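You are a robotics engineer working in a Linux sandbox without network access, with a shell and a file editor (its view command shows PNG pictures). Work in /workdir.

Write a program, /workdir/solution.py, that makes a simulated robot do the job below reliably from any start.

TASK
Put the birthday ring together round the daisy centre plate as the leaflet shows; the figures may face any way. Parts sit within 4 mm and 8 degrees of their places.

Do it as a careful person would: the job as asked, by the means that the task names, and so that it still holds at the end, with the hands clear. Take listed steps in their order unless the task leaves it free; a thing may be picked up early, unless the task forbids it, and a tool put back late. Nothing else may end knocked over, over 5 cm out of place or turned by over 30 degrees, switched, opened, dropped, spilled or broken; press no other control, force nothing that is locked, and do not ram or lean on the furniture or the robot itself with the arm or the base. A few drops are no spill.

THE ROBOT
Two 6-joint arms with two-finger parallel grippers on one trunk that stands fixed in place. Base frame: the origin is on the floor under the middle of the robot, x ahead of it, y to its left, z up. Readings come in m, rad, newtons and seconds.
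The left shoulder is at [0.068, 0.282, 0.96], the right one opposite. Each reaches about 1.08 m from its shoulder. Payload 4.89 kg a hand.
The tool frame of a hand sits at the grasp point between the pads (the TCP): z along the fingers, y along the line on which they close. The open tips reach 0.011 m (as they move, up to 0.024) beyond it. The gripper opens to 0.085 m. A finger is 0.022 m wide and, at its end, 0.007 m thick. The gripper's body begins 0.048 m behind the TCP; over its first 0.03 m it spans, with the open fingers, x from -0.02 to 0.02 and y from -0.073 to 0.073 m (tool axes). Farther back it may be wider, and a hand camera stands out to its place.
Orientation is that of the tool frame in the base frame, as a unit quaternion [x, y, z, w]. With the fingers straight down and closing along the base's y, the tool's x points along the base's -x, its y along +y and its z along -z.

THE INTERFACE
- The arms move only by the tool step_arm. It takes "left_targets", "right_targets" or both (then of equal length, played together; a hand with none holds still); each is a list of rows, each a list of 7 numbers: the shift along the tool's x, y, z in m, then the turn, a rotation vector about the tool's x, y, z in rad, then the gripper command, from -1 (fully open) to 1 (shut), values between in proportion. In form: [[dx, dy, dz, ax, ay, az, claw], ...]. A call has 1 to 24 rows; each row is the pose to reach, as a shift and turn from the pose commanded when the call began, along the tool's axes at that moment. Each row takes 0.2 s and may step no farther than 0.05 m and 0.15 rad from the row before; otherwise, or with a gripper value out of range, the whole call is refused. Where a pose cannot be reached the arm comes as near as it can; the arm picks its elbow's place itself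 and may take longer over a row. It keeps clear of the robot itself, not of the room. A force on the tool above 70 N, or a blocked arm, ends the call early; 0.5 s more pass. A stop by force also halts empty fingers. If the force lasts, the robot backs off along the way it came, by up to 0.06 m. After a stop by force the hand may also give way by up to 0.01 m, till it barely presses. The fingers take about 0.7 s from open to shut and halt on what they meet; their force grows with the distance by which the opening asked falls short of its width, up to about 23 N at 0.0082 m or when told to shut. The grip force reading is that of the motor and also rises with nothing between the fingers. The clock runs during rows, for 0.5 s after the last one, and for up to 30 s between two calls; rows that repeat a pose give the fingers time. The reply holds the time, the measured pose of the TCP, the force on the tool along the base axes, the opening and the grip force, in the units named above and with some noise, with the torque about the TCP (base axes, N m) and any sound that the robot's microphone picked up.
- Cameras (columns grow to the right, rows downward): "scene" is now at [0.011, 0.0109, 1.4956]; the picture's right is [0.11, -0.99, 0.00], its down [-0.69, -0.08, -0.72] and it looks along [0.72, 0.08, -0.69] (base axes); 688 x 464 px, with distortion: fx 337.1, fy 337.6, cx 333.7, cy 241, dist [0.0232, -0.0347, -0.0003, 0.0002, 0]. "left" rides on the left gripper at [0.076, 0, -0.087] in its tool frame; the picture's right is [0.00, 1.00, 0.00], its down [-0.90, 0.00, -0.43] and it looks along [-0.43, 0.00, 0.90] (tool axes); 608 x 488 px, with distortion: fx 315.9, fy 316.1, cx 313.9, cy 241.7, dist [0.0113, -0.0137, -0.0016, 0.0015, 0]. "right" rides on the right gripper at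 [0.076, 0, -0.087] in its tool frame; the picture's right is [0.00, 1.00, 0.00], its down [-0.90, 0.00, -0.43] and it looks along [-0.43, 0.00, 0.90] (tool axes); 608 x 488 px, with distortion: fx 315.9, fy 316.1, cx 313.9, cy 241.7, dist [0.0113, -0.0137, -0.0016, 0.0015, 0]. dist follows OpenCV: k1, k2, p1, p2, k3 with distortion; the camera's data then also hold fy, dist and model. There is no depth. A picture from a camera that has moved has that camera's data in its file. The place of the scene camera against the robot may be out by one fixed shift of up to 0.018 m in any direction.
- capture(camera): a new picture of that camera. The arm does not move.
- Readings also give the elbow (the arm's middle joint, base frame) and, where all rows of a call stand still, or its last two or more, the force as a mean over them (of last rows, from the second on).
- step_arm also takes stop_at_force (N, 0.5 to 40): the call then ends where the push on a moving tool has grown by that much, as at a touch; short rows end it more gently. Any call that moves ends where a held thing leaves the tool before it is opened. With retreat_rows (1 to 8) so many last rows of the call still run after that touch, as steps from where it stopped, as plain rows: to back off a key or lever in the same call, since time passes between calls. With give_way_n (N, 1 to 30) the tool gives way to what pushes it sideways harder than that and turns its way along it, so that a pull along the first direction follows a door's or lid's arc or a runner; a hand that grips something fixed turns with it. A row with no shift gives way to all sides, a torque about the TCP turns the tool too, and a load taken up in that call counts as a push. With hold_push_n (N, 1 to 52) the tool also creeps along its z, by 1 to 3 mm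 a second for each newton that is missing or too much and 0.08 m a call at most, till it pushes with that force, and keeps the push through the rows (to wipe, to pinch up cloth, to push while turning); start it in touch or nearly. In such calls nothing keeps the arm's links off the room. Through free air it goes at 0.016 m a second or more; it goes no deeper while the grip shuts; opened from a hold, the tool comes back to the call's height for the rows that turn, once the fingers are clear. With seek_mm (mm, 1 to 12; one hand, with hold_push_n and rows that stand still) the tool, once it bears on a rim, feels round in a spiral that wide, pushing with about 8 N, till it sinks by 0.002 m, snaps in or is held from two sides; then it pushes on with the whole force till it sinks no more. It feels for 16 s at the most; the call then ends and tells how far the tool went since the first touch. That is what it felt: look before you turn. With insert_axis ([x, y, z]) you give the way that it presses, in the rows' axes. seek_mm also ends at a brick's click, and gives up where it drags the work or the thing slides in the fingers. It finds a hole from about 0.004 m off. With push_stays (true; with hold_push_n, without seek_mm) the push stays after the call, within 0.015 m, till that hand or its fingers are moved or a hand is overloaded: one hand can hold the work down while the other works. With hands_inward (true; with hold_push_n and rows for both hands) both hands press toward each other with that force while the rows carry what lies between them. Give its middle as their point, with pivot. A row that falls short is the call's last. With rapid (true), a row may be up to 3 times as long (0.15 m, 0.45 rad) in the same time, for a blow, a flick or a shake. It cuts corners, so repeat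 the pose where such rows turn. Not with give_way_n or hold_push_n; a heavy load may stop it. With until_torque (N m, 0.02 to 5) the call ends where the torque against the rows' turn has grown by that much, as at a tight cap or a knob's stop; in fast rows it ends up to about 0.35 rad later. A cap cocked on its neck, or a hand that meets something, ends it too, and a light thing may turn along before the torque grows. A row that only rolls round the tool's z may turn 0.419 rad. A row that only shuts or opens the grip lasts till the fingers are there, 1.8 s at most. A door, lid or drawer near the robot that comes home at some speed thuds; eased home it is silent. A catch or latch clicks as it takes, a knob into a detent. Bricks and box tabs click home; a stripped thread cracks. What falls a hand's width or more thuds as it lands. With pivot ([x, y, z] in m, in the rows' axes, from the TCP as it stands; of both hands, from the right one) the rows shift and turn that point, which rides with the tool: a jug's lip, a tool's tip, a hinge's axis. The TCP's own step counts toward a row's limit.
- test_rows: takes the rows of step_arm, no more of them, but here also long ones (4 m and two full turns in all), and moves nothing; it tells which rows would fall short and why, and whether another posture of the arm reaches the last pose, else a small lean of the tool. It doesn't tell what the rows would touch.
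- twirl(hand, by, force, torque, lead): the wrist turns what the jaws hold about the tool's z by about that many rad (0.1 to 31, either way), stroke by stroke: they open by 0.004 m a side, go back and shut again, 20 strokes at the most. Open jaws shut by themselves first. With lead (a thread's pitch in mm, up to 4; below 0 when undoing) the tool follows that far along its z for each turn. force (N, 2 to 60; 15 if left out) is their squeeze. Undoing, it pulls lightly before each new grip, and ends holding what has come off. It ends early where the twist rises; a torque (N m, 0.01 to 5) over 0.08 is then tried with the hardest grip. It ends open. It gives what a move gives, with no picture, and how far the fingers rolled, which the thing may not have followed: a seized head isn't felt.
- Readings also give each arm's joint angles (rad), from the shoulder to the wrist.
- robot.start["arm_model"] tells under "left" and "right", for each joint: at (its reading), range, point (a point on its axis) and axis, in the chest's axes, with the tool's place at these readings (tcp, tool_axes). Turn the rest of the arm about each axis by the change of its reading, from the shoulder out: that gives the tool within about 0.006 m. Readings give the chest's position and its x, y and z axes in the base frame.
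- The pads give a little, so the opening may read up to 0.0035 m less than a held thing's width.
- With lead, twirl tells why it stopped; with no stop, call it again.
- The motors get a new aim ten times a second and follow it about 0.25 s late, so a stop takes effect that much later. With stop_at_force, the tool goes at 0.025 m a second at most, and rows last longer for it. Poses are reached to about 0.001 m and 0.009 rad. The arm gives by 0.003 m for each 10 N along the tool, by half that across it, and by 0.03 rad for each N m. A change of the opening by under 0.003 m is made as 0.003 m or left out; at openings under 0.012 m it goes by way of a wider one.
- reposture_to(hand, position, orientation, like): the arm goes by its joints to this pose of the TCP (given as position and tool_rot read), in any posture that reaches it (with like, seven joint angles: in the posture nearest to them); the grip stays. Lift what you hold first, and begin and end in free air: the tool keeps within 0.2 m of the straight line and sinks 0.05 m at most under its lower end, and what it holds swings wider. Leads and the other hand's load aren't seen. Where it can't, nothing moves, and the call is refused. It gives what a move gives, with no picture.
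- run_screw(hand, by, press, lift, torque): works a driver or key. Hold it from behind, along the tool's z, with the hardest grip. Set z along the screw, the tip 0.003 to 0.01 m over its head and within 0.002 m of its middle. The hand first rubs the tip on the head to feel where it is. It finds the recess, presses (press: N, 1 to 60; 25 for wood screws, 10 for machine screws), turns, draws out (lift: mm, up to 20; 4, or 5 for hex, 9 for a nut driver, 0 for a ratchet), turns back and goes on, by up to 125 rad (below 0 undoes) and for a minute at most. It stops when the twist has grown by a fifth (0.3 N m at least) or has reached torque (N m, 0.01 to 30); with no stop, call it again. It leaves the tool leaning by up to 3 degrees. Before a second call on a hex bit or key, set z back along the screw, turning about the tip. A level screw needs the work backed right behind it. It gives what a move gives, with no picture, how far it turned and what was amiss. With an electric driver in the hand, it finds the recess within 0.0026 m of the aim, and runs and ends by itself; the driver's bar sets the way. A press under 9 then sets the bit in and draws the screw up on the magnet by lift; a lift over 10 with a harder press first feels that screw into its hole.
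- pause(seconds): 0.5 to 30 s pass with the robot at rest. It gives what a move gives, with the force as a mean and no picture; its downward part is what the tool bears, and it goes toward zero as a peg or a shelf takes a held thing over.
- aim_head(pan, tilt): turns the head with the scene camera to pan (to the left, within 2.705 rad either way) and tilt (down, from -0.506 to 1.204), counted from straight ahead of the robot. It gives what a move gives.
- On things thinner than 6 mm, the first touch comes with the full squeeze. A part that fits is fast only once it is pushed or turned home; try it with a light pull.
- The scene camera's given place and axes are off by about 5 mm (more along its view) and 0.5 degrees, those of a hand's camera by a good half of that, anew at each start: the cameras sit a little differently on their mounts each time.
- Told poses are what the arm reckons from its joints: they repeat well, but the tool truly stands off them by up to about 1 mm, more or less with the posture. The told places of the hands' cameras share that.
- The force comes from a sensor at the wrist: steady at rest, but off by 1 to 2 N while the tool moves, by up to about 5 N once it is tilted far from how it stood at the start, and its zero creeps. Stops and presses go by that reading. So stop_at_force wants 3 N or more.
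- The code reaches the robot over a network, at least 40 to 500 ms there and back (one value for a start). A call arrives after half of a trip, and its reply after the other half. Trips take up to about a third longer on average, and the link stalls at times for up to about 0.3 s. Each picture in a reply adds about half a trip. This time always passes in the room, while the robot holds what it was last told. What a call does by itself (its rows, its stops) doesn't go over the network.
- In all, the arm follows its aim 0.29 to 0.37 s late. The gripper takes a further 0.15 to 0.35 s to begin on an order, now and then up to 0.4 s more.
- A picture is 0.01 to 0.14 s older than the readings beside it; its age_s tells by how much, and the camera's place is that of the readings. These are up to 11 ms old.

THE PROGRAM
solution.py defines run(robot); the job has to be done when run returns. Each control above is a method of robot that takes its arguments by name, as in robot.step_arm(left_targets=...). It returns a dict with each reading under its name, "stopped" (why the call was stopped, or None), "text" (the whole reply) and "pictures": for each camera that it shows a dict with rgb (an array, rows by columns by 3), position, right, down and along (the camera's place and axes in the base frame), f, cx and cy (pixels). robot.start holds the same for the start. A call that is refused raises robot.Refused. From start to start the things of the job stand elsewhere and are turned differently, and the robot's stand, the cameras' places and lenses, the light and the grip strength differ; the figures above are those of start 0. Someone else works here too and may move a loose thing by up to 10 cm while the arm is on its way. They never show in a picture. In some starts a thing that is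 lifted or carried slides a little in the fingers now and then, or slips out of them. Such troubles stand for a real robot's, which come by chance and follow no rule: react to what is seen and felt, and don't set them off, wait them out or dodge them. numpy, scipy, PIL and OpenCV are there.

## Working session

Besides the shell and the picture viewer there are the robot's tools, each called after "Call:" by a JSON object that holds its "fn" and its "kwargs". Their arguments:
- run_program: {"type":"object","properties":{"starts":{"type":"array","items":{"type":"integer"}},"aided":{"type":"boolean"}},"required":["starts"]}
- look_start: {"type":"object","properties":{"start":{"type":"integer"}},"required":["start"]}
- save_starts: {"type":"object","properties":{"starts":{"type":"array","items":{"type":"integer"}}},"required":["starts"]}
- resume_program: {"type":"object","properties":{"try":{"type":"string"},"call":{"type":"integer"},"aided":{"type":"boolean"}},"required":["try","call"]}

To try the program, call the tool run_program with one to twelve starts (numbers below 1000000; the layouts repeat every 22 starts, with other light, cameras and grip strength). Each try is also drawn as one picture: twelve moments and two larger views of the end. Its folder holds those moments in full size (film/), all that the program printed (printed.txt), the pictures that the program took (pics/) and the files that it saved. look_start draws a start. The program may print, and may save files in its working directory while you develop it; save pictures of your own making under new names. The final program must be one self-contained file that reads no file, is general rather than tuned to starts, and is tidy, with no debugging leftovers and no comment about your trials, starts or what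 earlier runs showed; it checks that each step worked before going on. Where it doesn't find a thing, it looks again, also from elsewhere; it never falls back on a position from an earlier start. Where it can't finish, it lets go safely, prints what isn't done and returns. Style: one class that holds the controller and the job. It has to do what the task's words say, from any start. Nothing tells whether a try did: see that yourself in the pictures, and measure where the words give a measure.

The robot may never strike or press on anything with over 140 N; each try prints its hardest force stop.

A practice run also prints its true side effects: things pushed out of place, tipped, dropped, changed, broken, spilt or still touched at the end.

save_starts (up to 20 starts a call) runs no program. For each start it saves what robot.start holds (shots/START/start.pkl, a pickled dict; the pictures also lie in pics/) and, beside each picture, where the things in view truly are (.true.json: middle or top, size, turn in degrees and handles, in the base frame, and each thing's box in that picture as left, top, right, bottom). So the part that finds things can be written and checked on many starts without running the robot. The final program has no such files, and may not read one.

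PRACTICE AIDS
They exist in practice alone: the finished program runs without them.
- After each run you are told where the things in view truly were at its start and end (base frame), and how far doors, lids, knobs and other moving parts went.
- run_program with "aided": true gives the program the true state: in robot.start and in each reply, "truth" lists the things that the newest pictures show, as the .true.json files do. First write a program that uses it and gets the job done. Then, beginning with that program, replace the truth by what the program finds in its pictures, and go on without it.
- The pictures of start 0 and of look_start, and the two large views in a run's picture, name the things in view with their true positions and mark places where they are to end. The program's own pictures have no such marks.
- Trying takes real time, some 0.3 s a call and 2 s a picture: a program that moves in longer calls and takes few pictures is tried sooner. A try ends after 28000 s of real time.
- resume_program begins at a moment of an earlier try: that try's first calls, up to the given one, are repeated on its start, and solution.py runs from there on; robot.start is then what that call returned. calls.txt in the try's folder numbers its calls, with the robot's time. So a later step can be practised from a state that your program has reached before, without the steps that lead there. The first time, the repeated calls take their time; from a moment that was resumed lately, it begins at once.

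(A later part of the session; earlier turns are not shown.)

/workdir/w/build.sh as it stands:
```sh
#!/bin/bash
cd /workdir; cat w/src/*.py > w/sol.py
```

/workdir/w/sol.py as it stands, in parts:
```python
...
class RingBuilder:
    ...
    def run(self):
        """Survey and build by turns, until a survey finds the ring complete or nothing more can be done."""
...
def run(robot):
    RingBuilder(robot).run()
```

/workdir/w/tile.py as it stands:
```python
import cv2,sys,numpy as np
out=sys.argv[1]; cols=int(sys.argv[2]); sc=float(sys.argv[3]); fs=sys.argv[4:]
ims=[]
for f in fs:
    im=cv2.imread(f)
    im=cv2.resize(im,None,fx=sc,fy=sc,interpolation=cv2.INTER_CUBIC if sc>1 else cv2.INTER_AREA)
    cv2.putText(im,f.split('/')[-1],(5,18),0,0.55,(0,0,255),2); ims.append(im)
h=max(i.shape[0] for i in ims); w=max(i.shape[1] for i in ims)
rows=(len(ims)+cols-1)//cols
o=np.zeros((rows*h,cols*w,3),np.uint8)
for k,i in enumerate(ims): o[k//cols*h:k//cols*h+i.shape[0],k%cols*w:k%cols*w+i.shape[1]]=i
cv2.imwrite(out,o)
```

View /workdir/w/a.png

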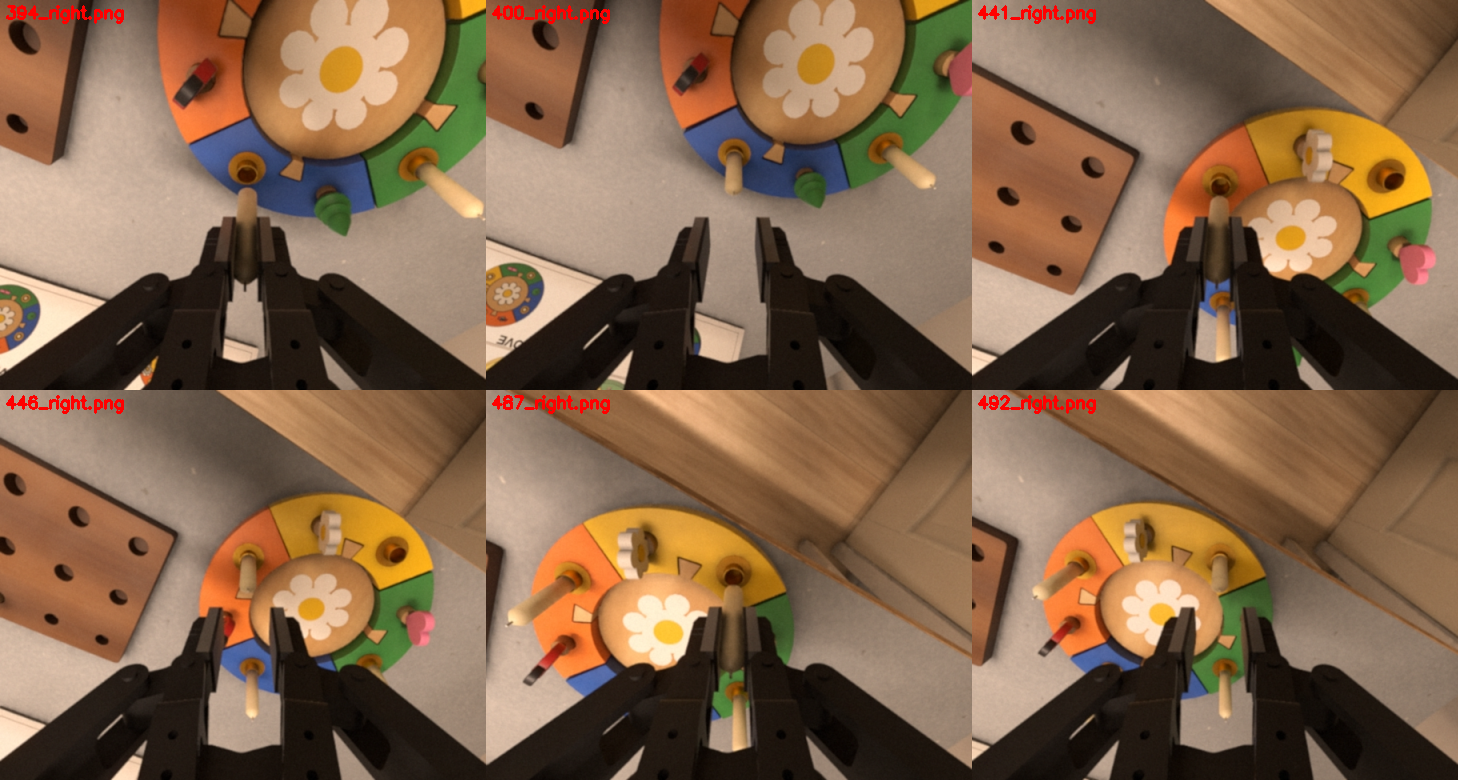

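```bash
cd /workdir/w; cat dep.sh; cat > quiet.py <<'E'

_print = print
def print(*a, **k):
    with open('log.txt', 'a') as f:
        _print(*a, file=f)
    if str(a[0]).startswith(('Setback', 'Not ', 'The ring', 'stopped')):
        _print(*a)
MOST_LOOKS = 320
E
cp sol.py plain_v1.py; cat sol.py dbg.py quiet.py > ../solution.py; cd ..; python -c "import solution"
```

```text
#!/bin/bash
cd /workdir; w/build.sh; cat w/sol.py w/dbg.py > solution.py; python -c "import solution"
```

Call:
{"fn": "run_program", "kwargs": {"starts": [46,49,55,56,58,59], "aided": true}}

```text
start 46: the program ran to its end; ended at 862 s after 467 calls; force stops 0; side effects: none; picture: runs/024_start46/film.png
truly, at the start (base frame, m): daisy centre plate middle [0.692, 0.112, 0.75], turned -170.0 degrees; green ring piece middle [0.787, 0.361, 0.75], turned 172.0 degrees; brass candle holder middle [0.614, -0.106, 0.752], turned -82.0 degrees; cream candle middle [0.857, -0.066, 0.779], turned -90.0 degrees; heart figure middle [0.959, -0.087, 0.764], turned 128.0 degrees; yellow ring piece middle [0.687, 0.393, 0.75], turned 3.0 degrees; brass candle holder middle [0.684, -0.092, 0.752], turned 76.0 degrees; cream candle middle [0.857, -0.119, 0.779], turned -90.0 degrees; daisy figure middle [0.887, 0.015, 0.767], turned -155.0 degrees; orange ring piece middle [0.96, 0.377, 0.75], turned 167.0 degrees; brass candle holder middle [0.651, -0.265, 0.752], turned -10.0 degrees; cream candle middle [0.857, -0.172, 0.779], turned -90.0 degrees; ladybird figure middle [1.014, -0.001, 0.77], turned 53.0 degrees; blue ring piece middle [0.899, 0.124, 0.75], turned -87.0 degrees; brass candle holder middle [0.663, -0.021, 0.752], turned 157.0 degrees; cream candle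 middle [0.857, -0.225, 0.779], turned -90.0 degrees
truly, at the end (base frame, m): daisy centre plate middle [0.717, 0.112, 0.75], turned -170.0 degrees; green ring piece middle [0.703, 0.192, 0.75], turned 100.0 degrees; brass candle holder middle [0.63, 0.131, 0.759], turned -99.0 degrees; cream candle middle [0.737, 0.201, 0.787], turned -57.0 degrees; heart figure middle [0.669, 0.188, 0.771], turned -150.0 degrees; yellow ring piece middle [0.637, 0.097, 0.75], turned -171.0 degrees; brass candle holder middle [0.806, 0.093, 0.759], turned 55.0 degrees; cream candle middle [0.807, 0.094, 0.787], turned -72.0 degrees; daisy figure middle [0.64, 0.063, 0.774], turned -150.0 degrees; orange ring piece middle [0.732, 0.032, 0.75], turned -79.0 degrees; brass candle holder middle [0.698, 0.023, 0.759], turned 7.0 degrees; cream candle middle [0.698, 0.023, 0.787], turned -68.0 degrees; ladybird figure middle [0.766, 0.037, 0.777], turned -15.0 degrees; blue ring piece middle [0.797, 0.127, 0.75], turned 11.0 degrees; brass candle holder middle [0.737, 0.201, 0.759], turned -98.0 degrees; cream candle middle [0.63, 0.131, 0.787], turned -62.0 degrees
Setback: the orange does not go in
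Setback: the holder is not where it was
The ring is complete.

start 49: the program ran to its end; ended at 873 s after 479 calls; force stops 0; side effects: none; picture: runs/024_start49/film.png
truly, at the start (base frame, m): daisy centre plate middle [0.894, 0.147, 0.75], turned 179.0 degrees; green ring piece middle [0.9, 0.345, 0.75], turned 0.0 degrees; brass candle holder middle [0.715, 0.13, 0.752], turned -89.0 degrees; cream candle middle [0.907, -0.066, 0.779], turned -90.0 degrees; heart figure middle [0.764, 0.007, 0.764], turned 40.0 degrees; yellow ring piece middle [0.723, 0.375, 0.75], turned 3.0 degrees; brass candle holder middle [0.71, -0.179, 0.752], turned -80.0 degrees; cream candle middle [0.907, -0.119, 0.779], turned -90.0 degrees; daisy figure middle [1.037, -0.041, 0.767], turned -59.0 degrees; orange ring piece middle [1.032, 0.335, 0.75], turned -4.0 degrees; brass candle holder middle [0.702, 0.08, 0.752], turned 8.0 degrees; cream candle middle [0.907, -0.172, 0.779], turned -90.0 degrees; ladybird figure middle [0.731, 0.217, 0.77], turned -27.0 degrees; blue ring piece middle [0.813, 0.368, 0.75], turned 179.0 degrees; brass candle holder middle [0.763, 0.067, 0.752], turned -56.0 degrees; cream candle middle [0.907, -0.225, 0.779], turned -90.0 degrees
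truly, at the end (base frame, m): daisy centre plate middle [0.894, 0.146, 0.75], turned 179.0 degrees; green ring piece middle [0.813, 0.148, 0.75], turned 179.0 degrees; brass candle holder middle [0.812, 0.182, 0.759], turned -112.0 degrees; cream candle middle [0.929, 0.23, 0.787], turned -62.0 degrees; heart figure middle [0.81, 0.114, 0.771], turned -15.0 degrees; yellow ring piece middle [0.892, 0.066, 0.75], turned -91.0 degrees; brass candle holder middle [0.929, 0.23, 0.759], turned -51.0 degrees; cream candle middle [0.977, 0.11, 0.787], turned -81.0 degrees; daisy figure middle [0.926, 0.062, 0.774], turned -15.0 degrees; orange ring piece middle [0.975, 0.145, 0.75], turned -1.0 degrees; brass candle holder middle [0.858, 0.064, 0.759], turned 53.0 degrees; cream candle middle [0.858, 0.064, 0.787], turned -62.0 degrees; ladybird figure middle [0.977, 0.179, 0.777], turned -15.0 degrees; blue ring piece middle [0.895, 0.228, 0.75], turned 89.0 degrees; brass candle holder middle [0.977, 0.11, 0.759], turned -67.0 degrees; cream candle middle [0.812, 0.182, 0.787], turned -69.0 degrees
truly, parts that move: door lever turns from 0 (shut) to 40 (open) degrees: -0 at the start, -0 to -0 on the way, -0 at the end; door turns from 0 (shut) to 100 (open) degrees: 0 at the start, 0 to 0 on the way, 0 at the end
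Setback: the holder slipped out of the fingers
Setback: the left hand did not arrive: stopped in row 3 (left hand): the held thing left the tool; the commanded pose is now the measured one
The ring is complete.

start 55: the program ran to its end; ended at 676 s after 371 calls; force stops 0; side effects: none; picture: runs/024_start55/film.png
truly, at the start (base frame, m): daisy centre plate middle [0.843, 0.124, 0.75], turned 90.0 degrees; green ring piece middle [0.864, 0.309, 0.75], turned 3.0 degrees; brass candle holder middle [0.943, -0.209, 0.752], turned -67.0 degrees; cream candle middle [0.857, -0.016, 0.779], turned -90.0 degrees; heart figure middle [0.726, 0.177, 0.764], turned -168.0 degrees; yellow ring piece middle [0.663, 0.398, 0.75], turned 3.0 degrees; brass candle holder middle [0.783, 0.288, 0.752], turned -173.0 degrees; cream candle middle [0.857, -0.069, 0.779], turned -90.0 degrees; daisy figure middle [0.683, -0.127, 0.767], turned -66.0 degrees; orange ring piece middle [0.963, 0.368, 0.75], turned 2.0 degrees; brass candle holder middle [0.65, -0.003, 0.752], turned -35.0 degrees; cream candle middle [0.857, -0.122, 0.779], turned -90.0 degrees; ladybird figure middle [0.973, 0.058, 0.77], turned -165.0 degrees; blue ring piece middle [0.768, 0.406, 0.75], turned -5.0 degrees; brass candle holder middle [0.916, -0.154, 0.752], turned -93.0 degrees; cream candle middle [0.857, -0.175, 0.779], turned -90.0 degrees
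truly, at the end (base frame, m): daisy centre plate middle [0.843, 0.136, 0.75], turned 89.0 degrees; green ring piece middle [0.763, 0.137, 0.75], turned 179.0 degrees; brass candle holder middle [0.88, 0.219, 0.759], turned -9.0 degrees; cream candle middle [0.927, 0.1, 0.787], turned -91.0 degrees; heart figure middle [0.76, 0.103, 0.771], turned 165.0 degrees; yellow ring piece middle [0.842, 0.054, 0.75], turned -91.0 degrees; brass candle holder middle [0.927, 0.1, 0.759], turned 172.0 degrees; cream candle middle [0.88, 0.219, 0.787], turned -57.0 degrees; daisy figure middle [0.876, 0.051, 0.774], turned -15.0 degrees; orange ring piece middle [0.924, 0.134, 0.75], turned 0.0 degrees; brass candle holder middle [0.761, 0.172, 0.759], turned -53.0 degrees; cream candle middle [0.808, 0.053, 0.787], turned -68.0 degrees; ladybird figure middle [0.926, 0.169, 0.777], turned 165.0 degrees; blue ring piece middle [0.845, 0.216, 0.75], turned 90.0 degrees; brass candle holder middle [0.808, 0.053, 0.759], turned -83.0 degrees; cream candle middle [0.762, 0.172, 0.787], turned -67.0 degrees
The ring is complete.

start 56: the program ran to its end; ended at 845 s after 473 calls; force stops 0; side effects: none; picture: runs/024_start56/film.png
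truly, at the start (base frame, m): daisy centre plate middle [0.87, 0.132, 0.75], turned 39.0 degrees; green ring piece middle [0.85, 0.345, 0.75], turned 0.0 degrees; brass candle holder middle [0.685, 0.059, 0.752], turned -152.0 degrees; cream candle middle [0.857, -0.066, 0.779], turned -90.0 degrees; heart figure middle [1.006, -0.147, 0.764], turned 82.0 degrees; yellow ring piece middle [0.676, 0.347, 0.75], turned -2.0 degrees; brass candle holder middle [0.957, -0.295, 0.752], turned -46.0 degrees; cream candle middle [0.857, -0.119, 0.779], turned -90.0 degrees; daisy figure middle [0.641, -0.112, 0.767], turned 49.0 degrees; orange ring piece middle [0.963, 0.355, 0.75], turned -9.0 degrees; brass candle holder middle [0.681, -0.061, 0.752], turned 76.0 degrees; cream candle middle [0.857, -0.172, 0.779], turned -90.0 degrees; ladybird figure middle [0.699, 0.206, 0.77], turned 22.0 degrees; blue ring piece middle [0.764, 0.345, 0.75], turned 0.0 degrees; brass candle holder middle [0.623, 0.036, 0.752], turned -83.0 degrees; cream candle middle [0.857, -0.225, 0.779], turned -90.0 degrees
truly, at the end (base frame, m): daisy centre plate middle [0.871, 0.132, 0.75], turned 38.0 degrees; green ring piece middle [0.807, 0.082, 0.75], turned -142.0 degrees; brass candle holder middle [0.895, 0.046, 0.759], turned -173.0 degrees; cream candle middle [0.958, 0.156, 0.787], turned -86.0 degrees; heart figure middle [0.826, 0.053, 0.771], turned 165.0 degrees; yellow ring piece middle [0.921, 0.069, 0.75], turned -52.0 degrees; brass candle holder middle [0.785, 0.108, 0.759], turned -16.0 degrees; cream candle middle [0.847, 0.218, 0.787], turned -56.0 degrees; daisy figure middle [0.949, 0.089, 0.774], turned -15.0 degrees; orange ring piece middle [0.934, 0.182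, 0.75], turned 38.0 degrees; brass candle holder middle [0.958, 0.156, 0.759], turned 100.0 degrees; cream candle middle [0.785, 0.108, 0.787], turned -73.0 degrees; ladybird figure middle [0.915, 0.211, 0.777], turned 0.0 degrees; blue ring piece middle [0.821, 0.195, 0.75], turned 128.0 degrees; brass candle holder middle [0.847, 0.218, 0.759], turned -68.0 degrees; cream candle middle [0.896, 0.046, 0.787], turned -89.0 degrees
Setback: the green slipped out of the fingers
Setback: the orange does not go in
Setback: the orange does not go in
The ring is complete.

start 58: the program ran to its end; ended at 2606 s after 924 calls; force stops 0; side effects: none; picture: runs/024_start58/film.png
truly, at the start (base frame, m): daisy centre plate middle [0.819, 0.167, 0.75], turned 0.0 degrees; green ring piece middle [0.85, 0.345, 0.75], turned 0.0 degrees; brass candle holder middle [0.948, 0.165, 0.752], turned -70.0 degrees; cream candle middle [0.863, -0.084, 0.779], turned -86.0 degrees; heart figure middle [0.651, -0.024, 0.764], turned 67.0 degrees; yellow ring piece middle [0.677, 0.339, 0.75], turned 2.0 degrees; brass candle holder middle [0.634, -0.284, 0.752], turned -107.0 degrees; cream candle middle [0.867, -0.137, 0.779], turned -86.0 degrees; daisy figure middle [0.982, -0.049, 0.767], turned -66.0 degrees; orange ring piece middle [0.958, 0.338, 0.75], turned 0.0 degrees; brass candle holder middle [0.702, -0.008, 0.752], turned -73.0 degrees; cream candle middle [0.871, -0.19, 0.779], turned -86.0 degrees; ladybird figure middle [0.908, 0.028, 0.77], turned -101.0 degrees; blue ring piece middle [0.764, 0.345, 0.75], turned 0.0 degrees; brass candle holder middle [0.662, -0.108, 0.752], turned 111.0 degrees; cream candle middle [0.875,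 -0.243, 0.779], turned -86.0 degrees
truly, at the end (base frame, m): daisy centre plate middle [0.818, 0.166, 0.75], turned 0.0 degrees; green ring piece middle [0.737, 0.166, 0.75], turned 180.0 degrees; brass candle holder middle [0.853, 0.249, 0.759], turned -54.0 degrees; cream candle middle [0.901, 0.131, 0.787], turned -74.0 degrees; heart figure middle [0.735, 0.132, 0.771], turned 31.0 degrees; yellow ring piece middle [0.817, 0.086, 0.75], turned -90.0 degrees; brass candle holder middle [0.901, 0.131, 0.759], turned -66.0 degrees; cream candle middle [0.852, 0.249, 0.787], turned -57.0 degrees; daisy figure middle [0.851, 0.083, 0.774], turned -15.0 degrees; orange ring piece middle [0.899, 0.166, 0.75], turned 0.0 degrees; brass candle holder middle [0.736, 0.201, 0.759], turned -44.0 degrees; cream candle middle [0.736, 0.201, 0.787], turned -40.0 degrees; ladybird figure middle [0.902, 0.2, 0.777], turned 0.0 degrees; blue ring piece middle [0.818, 0.247, 0.75], turned 90.0 degrees; brass candle holder middle [0.783, 0.083, 0.759], turned 138.0 degrees; cream candle middle [0.875, -0.243, 0.779], turned -86.0 degrees
truly, parts that move: door lever turns from 0 (shut) to 40 (open) degrees: -0 at the start, -0 to -0 on the way, -0 at the end
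Setback: the holder is not where it was
Setback: the candle cannot be reached
Setback: the candle cannot be reached
Setback: the candle cannot be reached
Setback: the holder cannot be reached
Setback: the candle cannot be reached
Setback: the candle cannot be reached
stopped for study

start 59: the program ran to its end; ended at 767 s after 420 calls; force stops 0; side effects: none; picture: runs/024_start59/film.png
truly, at the start (base frame, m): daisy centre plate middle [0.859, 0.183, 0.75], turned 2.0 degrees; green ring piece middle [0.897, 0.467, 0.75], turned 4.0 degrees; brass candle holder middle [0.711, 0.304, 0.752], turned -66.0 degrees; cream candle middle [0.857, 0.034, 0.779], turned -90.0 degrees; heart figure middle [0.949, 0.005, 0.764], turned 126.0 degrees; yellow ring piece middle [0.676, 0.448, 0.75], turned 1.0 degrees; brass candle holder middle [0.711, 0.095, 0.752], turned 32.0 degrees; cream candle middle [0.857, -0.019, 0.779], turned -90.0 degrees; daisy figure middle [0.676, -0.14, 0.767], turned -160.0 degrees; orange ring piece middle [1.034, 0.467, 0.75], turned -19.0 degrees; brass candle holder middle [0.737, -0.125, 0.756], turned 13.0 degrees; cream candle middle [0.857, -0.072, 0.779], turned -90.0 degrees; ladybird figure middle [0.704, -0.014, 0.77], turned -50.0 degrees; blue ring piece middle [0.78, 0.427, 0.75], turned 1.0 degrees; brass candle holder middle [0.729, 0.251, 0.752], turned 59.0 degrees; cream candle middle [0.857, -0.125, 0.779], turned -90.0 degrees
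truly, at the end (base frame, m): daisy centre plate middle [0.858, 0.182, 0.75], turned 2.0 degrees; green ring piece middle [0.777, 0.18, 0.75], turned -179.0 degrees; brass candle holder middle [0.944, 0.151, 0.759], turned -97.0 degrees; cream candle middle [0.944, 0.151, 0.787], turned -85.0 degrees; heart figure middle [0.775, 0.145, 0.771], turned 165.0 degrees; yellow ring piece middle [0.861, 0.101, 0.75], turned -87.0 degrees; brass candle holder middle [0.826, 0.097, 0.759], turned 35.0 degrees; cream candle middle [0.775, 0.214, 0.787], turned -72.0 degrees; daisy figure middle [0.895, 0.101, 0.774], turned 165.0 degrees; orange ring piece middle [0.939, 0.185, 0.75], turned 3.0 degrees; brass candle holder middle [0.774, 0.214, 0.759], turned -3.0 degrees; cream candle middle [0.826, 0.097, 0.787], turned -70.0 degrees; ladybird figure middle [0.94, 0.219, 0.777], turned 0.0 degrees; blue ring piece middle [0.856, 0.263, 0.75], turned 92.0 degrees; brass candle holder middle [0.89, 0.266, 0.759], turned 61.0 degrees; cream candle middle [0.89, 0.266, 0.787], turned -62.0 degrees
Setback: the green slipped out of the fingers
Setback: the fingers did not close on the orange
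The ring is complete.
```

```bash
cd /workdir/runs; grep -vE "feel|load" 024_start58/log.txt | awk '/MOVE candle/{c++} c>=3' | cut -c1-210 | head -48
```

```text
1024.2 MOVE candle right to holder cost 0.8 [ 871.4 -190.4] [734.8 201.2] [-0.3  8. ] [45.  8.]
1032.4   #114 confirm candle True 1.00/89 moved [-1.9  0.1  0. ] err [-1.6 -0.3 -0.1  0. ] tilt 0
1047.4   #115 confirm holder True 0.86/92 moved [ 0.3 -1.  -0.2] err [ 0.1 -0.8  1.8 -0. ] tilt 0
1057.2   #116 confirm holder True 0.95/62 moved [ 0.7  0.4 -0. ] err [-0.2 -0.4  1.8 -0. ] tilt 0
1057.2   #116 confirm candle True 0.99/79 moved [-0.  -0.5 -0. ] err [-0.9 -1.2  1.8  0. ] tilt 0
Setback: the candle cannot be reached
1158.9   #130 close candle 1 0.67 -> 0.59 [1047.   353.8  749.3] [-94.8  91.  -12. ] err [195.2 107.1 -37.7  -0. ] tilt 0
1163.9   #131 close candle 1 0.55 -> 0.52 [1025.9  160.   748.6] [89.4 91.4  2.3] err [124.9  26.7 -38.3  -0. ] tilt 0
1163.9 stock z 0.7401 unseen [] ra82 pl91 ye*62 or*93 bl*85 gr*84 ho*64 ho*86 ho*91 ho*90 fi*65 he*83 la*67 da*76 ca*85 ca*87 ca*82 ca58
Setback: the candle cannot be reached
1266.5   #145 close candle 1 0.61 -> 0.56 [1042.4  329.2  751.9] [-100.9   83.    -9.9] err [190.8  82.4 -35.3  -0. ] tilt 0
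1270.9   #146 close candle 1 0.59 -> 0.58 [1046.7  345.7  748.6] [-95.4  90.1  -8.9] err [194.9  99.  -38.4  -0. ] tilt 0
1275.8   #147 close candle 1 0.52 -> 0.49 [1028.4  153.2  748.4] [84.9 89.1  9.3] err [127.2  20.  -38.7  -0. ] tilt 0
1275.8 stock z 0.7401 unseen [] ra91 pl90 ye*59 or*89 bl*82 gr*85 ho*70 ho*79 ho*91 ho*90 fi*63 he*80 la*64 da*71 ca*79 ca*90 ca*85 ca57
Setback: the candle cannot be reached
1366.2   #164 close orange 4 0.22 -> 0.19 [892.4 210.4 750.1] [-176.4    8.     0. ] err [   2.5   46.8    1.4 -165.1] tilt 0
1387.6   #168 close holder 4 0.79 -> 0.73 [900.3 131.3 761.8] [ 27.  177.5  31.5] err [-0.6  0.3  2.7 -0. ] tilt 0
1415.1   #172 close ladybird 4 0.63 -> 0.62 [900.5 199.8 778.3] [-34.3   1.    0. ] err [-1.5 -0.2  1.5 -0.3] tilt 0
1464.1   #176 close daisy 4 0.69 -> 0.72 [850.9  83.  775.3] [  2.2   1.  180. ] err [-0.1  0.   1.5  0.3] tilt 0
1498.8   #177 close candle 1 0.60 -> 0.58 [1046.5  347.7  749.2] [-95.3  90.3   1.4] err [194.7 101.  -37.8   0. ] tilt 0
1503.7   #178 close candle 1 0.58 -> 0.57 [1044.5  351.3  751.8] [-100.3   84.8    0. ] err [192.8 104.5 -35.4  -0. ] tilt 0
1508.5   #179 close candle 1 0.52 -> 0.50 [1026.5  137.3  748.9] [-95.1  90.7  25.3] err [125.7   8.5 -38.1   0. ] tilt 0
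1556.9   #183 close candle 4 0.69 -> 0.17 [912.5 115.1 774. ] [60.6 41.1 -5.9] err [ 10.8 -17.2 -14.7   0. ] tilt 0
1563.9   #184 close candle 1 0.54 -> 0.52 [1033.6  353.6  762.5] [153.4  46.6 -10.7] err [183.  103.9 -26.1  -0. ] tilt 0
1568.8   #185 close candle 1 0.54 -> 0.53 [1031.7  347.9  763.1] [166.3  43.8  -5.2] err [181.3  98.6 -25.5  -0. ] tilt 0
1568.8 stock z 0.7401 unseen ['orange', 'candle'] ra80 pl89 ye57 bl*73 gr*80 ho*93 ho*89 ho57 fi*64 he*81 ca*87 ca*81 ho72 la61 da72 ca58
1664.1   #202 close yellow 4 0.54 -> 0.85 [816.3  76.3 750.3] [-67.8   0.6  -0. ] err [-0.6 -0.2  0.4 -0.4] tilt 0
1702.1   #206 close holder 4 0.66 -> 0.57 [ 917.3 -581.9  746.3] [-25.3 165.8 -30.6] err [ 134.3 -664.9  -12.8    0. ] tilt 0
1722.8   #210 close holder 4 0.64 -> 0.42 [ 907.8 -432.6  751.5] [143.  169.3 142.4] err [ 124.8 -515.6   -7.6    0. ] tilt 0
1746.8   #214 close holder 4 0.62 -> 0.47 [ 848.2 -486.4  744.5] [ -63.1    5.6 -116.4] err [  65.2 -569.4  -14.4    0. ] tilt 0
1773.7   #218 close daisy 4 0.72 -> 0.74 [850.7  83.  775.3] [  6.5   1.3 180. ] err [-0.3 -0.   1.4  0. ] tilt 0
1808.3   #219 close candle 1 0.62 -> 0.59 [1045.5  338.8  749.4] [-95.3  90.3  -5.4] err [193.7  92.1 -37.6  -0. ] tilt 0
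1813.3   #220 close candle 1 0.59 -> 0.56 [1038.5  337.2  757.1] [-105.7   78.6   -7.8] err [187.1  90.3 -30.4  -0. ] tilt 0
1822.2   #222 close candle 2 0.58 -> 0.60 [1023.8  180.8  751.1] [-95.6  89.6   4.1] err [123.   52.  -35.9   0. ] tilt 0
1822.2 stock z 0.7401 unseen [] ra84 pl85 or*76 bl*81 gr*79 ho*76 ho*93 ho*94 fi*66 he*81 la*69 ca*84 ca*87 ca*81 ye*84 ho56 da74 ca59
Setback: the holder cannot be reached
1924.3   #236 close candle 1 0.58 -> 0.57 [1046.7  346.8  748.8] [-95.4  90.3  -4.7] err [195.  100.  -38.2  -0. ] tilt 0
1930.1   #237 close candle 1 0.55 -> 0.54 [1018.6   88.4  746.6] [-96.3  89.    0.5] err [117.9 -40.4 -40.5   0. ] tilt 0
1934.8   #238 close candle 1 0.54 -> 0.54 [1024.7  182.3  749.7] [-95.1  91.1   4.8] err [123.9  53.5 -37.3   0. ] tilt 0
1934.8 stock z 0.7401 unseen [] ra94 pl92 ye*69 or*88 bl*80 gr*79 ho*75 ho*79 ho*92 ho*89 fi*62 he*80 la*67 da*76 ca*85 ca*85 ca*83 ca57
Setback: the candle cannot be reached
2033.3   #252 close candle 1 0.60 -> 0.57 [1046.5  343.6  748.5] [-95.4  90.1   0.6] err [194.7  96.9 -38.5   0. ] tilt 0
2061.1   #256 close candle 4 0.59 -> 0.46 [ 591.4 -449.2  740.9] [89.5 80.8 -3. ] err [-283.6 -208.5  -38.4    0. ] tilt 0
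2070.6   #257 close candle 1 0.53 -> 0.49 [1027.6  146.8  748.7] [-95.3  90.4   2.5] err [126.8  18.1 -38.3   0. ] tilt 0
2070.6 stock z 0.7401 unseen [] ra84 pl90 ye*54 or*93 bl*84 gr*85 ho*68 ho*82 ho*89 ho*90 fi*64 he*86 la*69 da*69 ca*80 ca*87 ca*86 ca57
Setback: the candle cannot be reached
2168.1   #274 close holder 4 0.71 -> 0.73 [782.   83.6 760.3] [-168.9    0.1   56.8] err [-1.   0.6  1.4  0. ] tilt 0
2189.9   #278 close holder 4 0.78 -> 0.73 [900.4 131.3 759.5] [-139.4    3.1  149.3] err [-0.6  0.3  0.6  0. ] tilt 0
```

```bash
cd /workdir/runs; grep -B17 "does not go in" 024_start46/log.txt | cut -c1-170; echo ======; grep -B14 -m1 "does not go in" 024_start56/log.txt | cut -c1-170; echo; grep -h "confirm holder" 024_*/log.txt | awk '{print $5,$6}' | sort -k2 | head -24 | tr '\n' ';'
```

```text
 143.4   #23 confirm plate True 0.92/240 moved [-0.2  0.4  0.3] err [-0.9  0.3 -0.5 -0.2] tilt 0
 149.2   feel 2.0 [-0.4 -0.5]  [ 0.4 -0.5  3.4]
 152.4   #24 confirm plate True 0.91/262 moved [0.1 0.3 0.2] err [-0.9  0.6 -0.3 -0.1] tilt 0
 152.4   #24 confirm green True 0.89/175 moved [ 0.2  0.7 -0.2] err [-0.8 -0.2 -0.7 -0.5] tilt 0
 152.4 MOVE orange left to plate cost 1.0 [950.2 378.1] [730.5  23.9] [-103.   -8.] [ 9.9 -8. ]
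 160.6   #25 confirm orange True 0.92/153 moved [ 0.8 -0.2  0. ] err [ 0.2 -1.3 -0.2 -0.1] tilt 0
 164.2   feel 0.4 [ 0.1 -0.6]  [0.5 0.  0.4]
 166.7   #26 load 0.9270833333333334 moved [ 0.2 -0.1 -0.4] [ 0.   0.3 -0.2] err [ 0.3 -1.2  0.2 -0. ] tilt 0 open 50.7
 174.9   #27 load 0.4639175257731959 moved [-0.6  0.2  2.4] [-0.  -0.1  0.1] err [-2.9 -0.6  0.3 -1.7] tilt 2 open 50.7
 174.9   #27 confirm plate True 0.86/160 moved [ 0.3 -0.  -0.2] err [-0.6  0.6 -0.6 -0.1] tilt 0
 178.7   feel 22.6 [0.1 0.2] stop [1.2 0.1 0.4]
 183.5   #28 load 0.5051546391752577 moved [-0.1 -0.2  0. ] [-0.  -0.1  0.1] err [-3.  -0.6 -0.1 -1.2] tilt 2 open 50.7
 183.5   #28 confirm plate True 0.94/162 moved [-0.   0.1  0. ] err [-0.6  0.7 -0.5 -0.1] tilt 0
 187.3   feel 22.8 [ 0.5 -0.1] stop [0.3 0.6 0.4]
 192.1   #29 load 0.5051546391752577 moved [-0.1 -0.2  0. ] [ 0.  -0.  -0.1] err [-2.3 -0.7 -0.7 -1.6] tilt 2 open 50.7
 192.1   #29 confirm plate True 0.91/170 moved [ 0.  -0.1 -0. ] err [-0.6  0.6 -0.6 -0.1] tilt 0
 196.0   feel 22.6 [0.4 0.3] stop [0.8 0.7 0.7]
Setback: the orange does not go in
======
 196.4   #35 confirm plate True 0.91/247 moved [ 0.3  0.  -0.1] err [-0.  -0.5 -0.3  0.5] tilt 0
 202.3   feel 2.6 [ 0.3 -0.2] stop [-0.1  0.3  1. ]
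 205.1   #36 confirm plate True 0.90/291 moved [0.1 0.2 0. ] err [ 0.1 -0.3 -0.3 -0.3] tilt 0
 205.1   #36 confirm green True 0.83/155 moved [ 0.1 -0.   0.3] err [-0.7 -0.8 -0.   0.6] tilt 0
 205.1 MOVE orange left to table cost 3.6 [971.1 353. ] [680. 132.] [50.9  8. ] [90.  8.]
 213.8   #37 confirm orange True 0.96/155 moved [0.4 0.1 0.2] err [-0.9 -0.4 -0.1 -0.1] tilt 0
 217.3   feel -0.7 [0.1 0.2]  [0.7 0.3 0.3]
 219.7   #38 load 0.7931034482758621 moved [-0.4 -0.5 -0.3] [-0.  -0.1 -0.1] err [-1.2 -0.5  0.3  0.9] tilt 0 open 50.8
 226.7   #39 load 0.8045977011494253 moved [-0.2 -0.1  0.2] [-0. -0.  0.] err [-1.  -0.9  0.3  0.3] tilt 0 open 50.8
 229.6   feel 21.6 [1.3 0.7] stop [0.3 0.3 0.5]
 234.4   #40 load 0.3103448275862069 moved [-0.3 -0.2 -0.3] [-0.   0.2 -0.2] err [-0.6  2.   8.5  1.1] tilt 12 open 50.8
 237.2   feel 21.8 [0.2 0.3] stop [-0.1  0.2  1.7]
 242.0   #41 load 0.3333333333333333 moved [-0.1  0.  -0.2] [0.  0.  0.1] err [-0.7  1.7  7.8  0.7] tilt 12 open 50.8
 244.9   feel 21.8 [1.4 0.3] stop [0.4 0.4 1.2]
Setback: the orange does not go in

False 0.35/49;False 0.41/64;True 0.68/94;True 0.70/93;True 0.70/94;True 0.71/93;True 0.75/85;True 0.76/87;True 0.76/93;True 0.76/96;True 0.77/88;True 0.77/88;True 0.77/92;True 0.78/93;True 0.79/92;True 0.79/92;True 0.81/69;True 0.81/88;True 0.81/93;True 0.82/62;True 0.82/89;True 0.82/92;True 0.82/92;True 0.83/92;
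```

```bash
cd /workdir/runs/024_start58; grep -E "stock|close|MOVE" log.txt | head -24 | cut -c1-190; cat /workdir/w/t0.py | head -40; cat /workdir/w/t21.py | head -50
```

```text
 107.5   #17 close holder 4 0.77 -> 0.85 [ 661.8 -108.1  751.9] [125.1   2.1  61.9] err [-0.2 -0.1 -0.   0. ] tilt 0
 133.8   #21 close heart 4 0.81 -> 0.87 [650.8 -23.8 763.2] [-83.7   0.4  -0. ] err [-0.2  0.2 -0.8  0.1] tilt 0
 164.2   #25 close ladybird 4 0.74 -> 0.68 [907.2  27.5 770.5] [-157.2    0.4  -90. ] err [-0.8 -0.5  0.8  1.4] tilt 0
 218.5   #29 close daisy 4 0.54 -> 0.35 [ 962.2 -598.6  751.2] [96.9 88.3 -0. ] err [ -19.8 -549.4  -15.8   85. ] tilt 0
 230.0   #31 close daisy 2 0.43 -> 0.54 [982.5 -49.  766.4] [-142.7    0.7  -90. ] err [ 0.5  0.  -0.4 -0.4] tilt 0
 251.7   #34 close daisy 3 0.39 -> 0.11 [706.  381.6 765.1] [121.5  18.1  -0. ] err [-276.   430.6   -1.8    6. ] tilt 0
 285.7   #35 close candle 1 0.58 -> 0.55 [1046.9  348.2  748.4] [-95.7  89.6   1.5] err [184.2 434.4 -30.6   0. ] tilt 0
 312.1   #39 close candle 4 0.54 -> 0.34 [ 949.3 -493.5  754.2] [62.8 66.6  0.4] err [  73.4 -252.3  -25.7    0. ] tilt 0
 312.1 stock z 0.7401 unseen [] ra86 pl86 ye88 or94 bl95 gr92 ho86 ho82 ho82 fi79 ca88 ca85 ca81 ho84 he87 la68 da54 ca61
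 312.1 MOVE green left to plate cost 0.5 [858.6 344.5] [728.3 167.4] [90.  8.] [-90.4   8. ]
 354.1 MOVE yellow left to plate cost 0.4 [685.9 338.7] [817.7  76.2] [92.3  8. ] [-0.2  8. ]
 400.3 MOVE blue left to plate cost 0.4 [772.6 344.6] [819.1 255.9] [-90.1  -8. ] [-0.3 -8. ]
 433.7 MOVE holder left to table cost 0.7 [948.  164.9] [768.  -4.] [-16.2   8. ] [-15.   8.]
 464.3 MOVE orange left to table cost 3.9 [967.1 337.7] [936. 340.] [59.6  8. ] [0. 8.]
 494.9 MOVE orange left to plate cost 0.6 [936.  339.9] [908.6 165.2] [29.9  0. ] [89.8  0. ]
 525.0 MOVE holder left to orange cost 0.2 [ 633.7 -285.1] [901.2 131. ] [-41.6   8. ] [-0.  8.]
 563.5 MOVE holder left to green cost 0.0 [701.7  -7.9] [735.5 201.2] [-27.9   0. ] [-0.  0.]
 595.7 MOVE holder left to blue cost 0.0 [768.   -3.6] [852.7 249. ] [-15.3   0. ] [0. 0.]
 624.4 MOVE holder left to yellow cost 0.0 [ 661.8 -108.1] [783.8  82.9] [-38.   0.] [-15.   0.]
 655.7 MOVE heart right to green cost 0.1 [650.8 -23.8] [735.2 132.3] [67.1  0. ] [30.  0.]
 692.5 MOVE daisy right to table cost 4.7 [982.5 -49. ] [704. -20.] [23.6 22. ] [60. 22.]
 725.5 MOVE daisy left to yellow cost 0.0 [704.7 -20.6] [851.6  83. ] [-30.   0.] [-15.   0.]
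 761.7 MOVE fir right to blue cost 2.9 [1040.2 -246.1] [784.6 248.7] [-0. 29.] [30. 29.]
 798.8 MOVE ladybird right to table cost 3.5 [907.2  27.5] [728.  12.] [-99.6 -29. ] [-30. -29.]
import sys,pickle,json,time; sys.path.insert(0,'/workdir/w')
from sol import *
np.set_printoptions(precision=2,suppress=True,linewidth=170)
NAMES={'daisy centre plate':'plate','brass candle holder':'holder','cream candle':'candle'}
def short(n): return NAMES.get(n,n.split()[0])
def truth(s):
    out=[]
    for f in ('scene','left','right'):
        for t in json.load(open(f'/workdir/shots/{s}/pics/000_{f}.true.json'))['things']:
            k=short(t['name']); c=np.array(t['centre']); y=np.radians(t['yaw'])
            if k not in SHAPES: continue
            if k in RING_ORDER: c[:2]+=0.0095*np.array([np.cos(y),np.sin(y)])
            c[2]=t['foot_top_z'][0]
            if not any(o.kind==k and np.linalg.norm(o.position-c)<.005 for o in out): out.append(make_thing(k,c,turn('z',y)))
    return out
def views(b,s):
    vs=[]
    for h in HANDS:
        for k in range(5):
            d=pickle.load(open(f'/workdir/w/sv{s}/s_{h}{k}.pkl','rb')); vs.append(b.make_view(h,d['pic'],d['last']))
    return vs
def overlay(v,things,sc=2,crop=None,mask=True):
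    im=v.rgb[...,::-1].astype(np.uint8).copy()
    if mask:
        e=cv2.morphologyEx(v.free.astype(np.uint8),cv2.MORPH_GRADIENT,np.ones((2,2),np.uint8))>0; im[e]=(255,255,0)
    lo=np.zeros(2,int)
    if crop is not None:
        c,r=crop; lo=np.round(project(v,c)).astype(int)-r
        im=cv2.warpAffine(im,np.float32([[1,0,-lo[0]],[0,1,-lo[1]]]),(2*r,2*r))
    im=cv2.resize(im,None,fx=sc,fy=sc,interpolation=cv2.INTER_CUBIC)
    for t in things:
        sc_=scan_edges(t,v,[o for o in things if o is not t],3)
        if not len(sc_.points): continue
        off,ok=nearest_edges(sc_,0,1.5); ok&=abs(off)<0.9
        for p,o in zip(project(v,sc_.points),ok): cv2.circle(im,tuple(int(round(q*16)) for q in (p-lo+.5)*sc-.5),16,(255,0,0) if o else (255,0,255),-1,cv2.LINE_AA,4)
    return im
def sheet(ims,cols,fn='/tmp/t.png'):
    ims=list(ims); ims+=[np.zeros_like(ims[0])]*(-len(ims)%cols)
    cv2.imwrite(fn,np.vstack([np.hstack(ims[i:i+cols]) for i in range(0,len(ims),cols)]))
def err(t,tr):
from t19 import *
for a in sys.argv[1:]:
    b,vs,miss=case(a); rng=np.random.default_rng(1)
    print(a,[round(t.mark,2) for t in b.of_kind('candle')])
    for k,c,tilt in miss:
        if k!='candle': continue
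        out=[]
        for i in range(4):
            g=make_thing(k,(*(c[:2]+rng.uniform(-1,1,2)*.012),b.table.z+.012),np.eye(3)); t=b.search(g,vs)
            e=np.linalg.norm(centre(t)-c)*1000
            out.append('%s %4.1f %3.0f %.2f'%('ok ' if e<3 and abs(lean(t)-tilt)<9 else 'BAD',e,lean(t),t.mark))
        print(a,'%-8s %3d'%(k,tilt),' | '.join(out),flush=True)
```

```bash
cd /workdir/runs/024_start58; python - <<'E'
import glob,subprocess
fs=sorted(glob.glob('pics/*_left.png')+glob.glob('pics/*_right.png'))
fs=[f for f in fs if not f.startswith('pics/000')]
print(len(fs)); sel=[fs[i-1] for i in (117,120,124,125,126,127,128,129,130)]
print(sel); subprocess.run(['python','/workdir/w/tile.py','/workdir/w/a.png','3','0.8']+sel)
E
```

```text
321
['pics/504_left.png', 'pics/510_left.png', 'pics/520_right.png', 'pics/522_right.png', 'pics/524_right.png', 'pics/526_right.png', 'pics/529_right.png', 'pics/531_right.png', 'pics/535_left.png']
```

View /workdir/w/a.png

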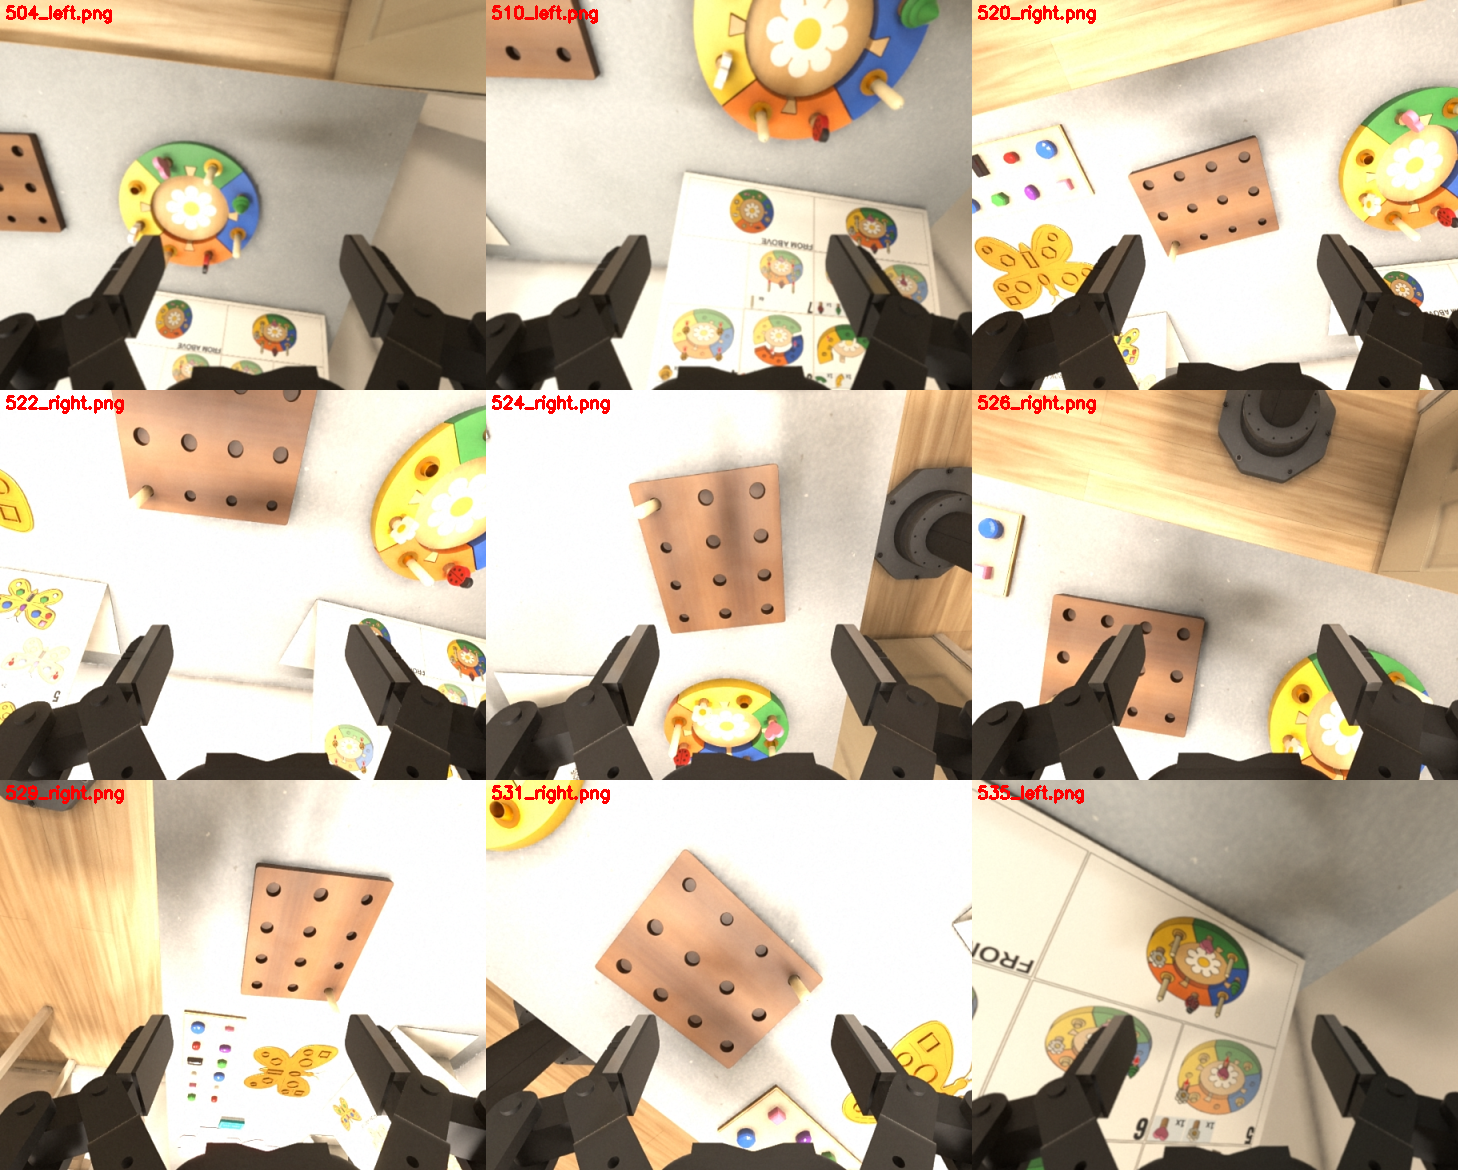

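Call:
{"fn": "save_starts", "kwargs": {"starts": [100,101,102,103,104,105,106,107,108,109,110,111,112,113,114,115,116,117,118,119]}}

```text
shots/100: start.pkl, pics/000_scene.true.json, pics/000_right.true.json, pics/000_left.true.json
shots/101: start.pkl, pics/000_scene.true.json, pics/000_right.true.json, pics/000_left.true.json
shots/102: start.pkl, pics/000_scene.true.json, pics/000_right.true.json, pics/000_left.true.json
shots/103: start.pkl, pics/000_scene.true.json, pics/000_right.true.json, pics/000_left.true.json
shots/104: start.pkl, pics/000_scene.true.json, pics/000_right.true.json, pics/000_left.true.json
shots/105: start.pkl, pics/000_scene.true.json, pics/000_right.true.json, pics/000_left.true.json
shots/106: start.pkl, pics/000_scene.true.json, pics/000_right.true.json, pics/000_left.true.json
shots/107: start.pkl, pics/000_scene.true.json, pics/000_right.true.json, pics/000_left.true.json
shots/108: start.pkl, pics/000_scene.true.json, pics/000_right.true.json, pics/000_left.true.json
shots/109: start.pkl, pics/000_scene.true.json, pics/000_right.true.json, pics/000_left.true.json
shots/110: start.pkl, pics/000_scene.true.json, pics/000_right.true.json, pics/000_left.true.json
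shots/111: start.pkl, pics/000_scene.true.json, pics/000_right.true.json, pics/000_left.true.json
shots/112: start.pkl, pics/000_scene.true.json, pics/000_right.true.json, pics/000_left.true.json
shots/113: start.pkl, pics/000_scene.true.json, pics/000_right.true.json, pics/000_left.true.json
shots/114: start.pkl, pics/000_scene.true.json, pics/000_right.true.json, pics/000_left.true.json
shots/115: start.pkl, pics/000_scene.true.json, pics/000_right.true.json, pics/000_left.true.json
shots/116: start.pkl, pics/000_scene.true.json, pics/000_right.true.json, pics/000_left.true.json
shots/117: start.pkl, pics/000_scene.true.json, pics/000_right.true.json, pics/000_left.true.json
shots/118: start.pkl, pics/000_scene.true.json, pics/000_right.true.json, pics/000_left.true.json
shots/119: start.pkl, pics/000_scene.true.json, pics/000_right.true.json, pics/000_left.true.json
```

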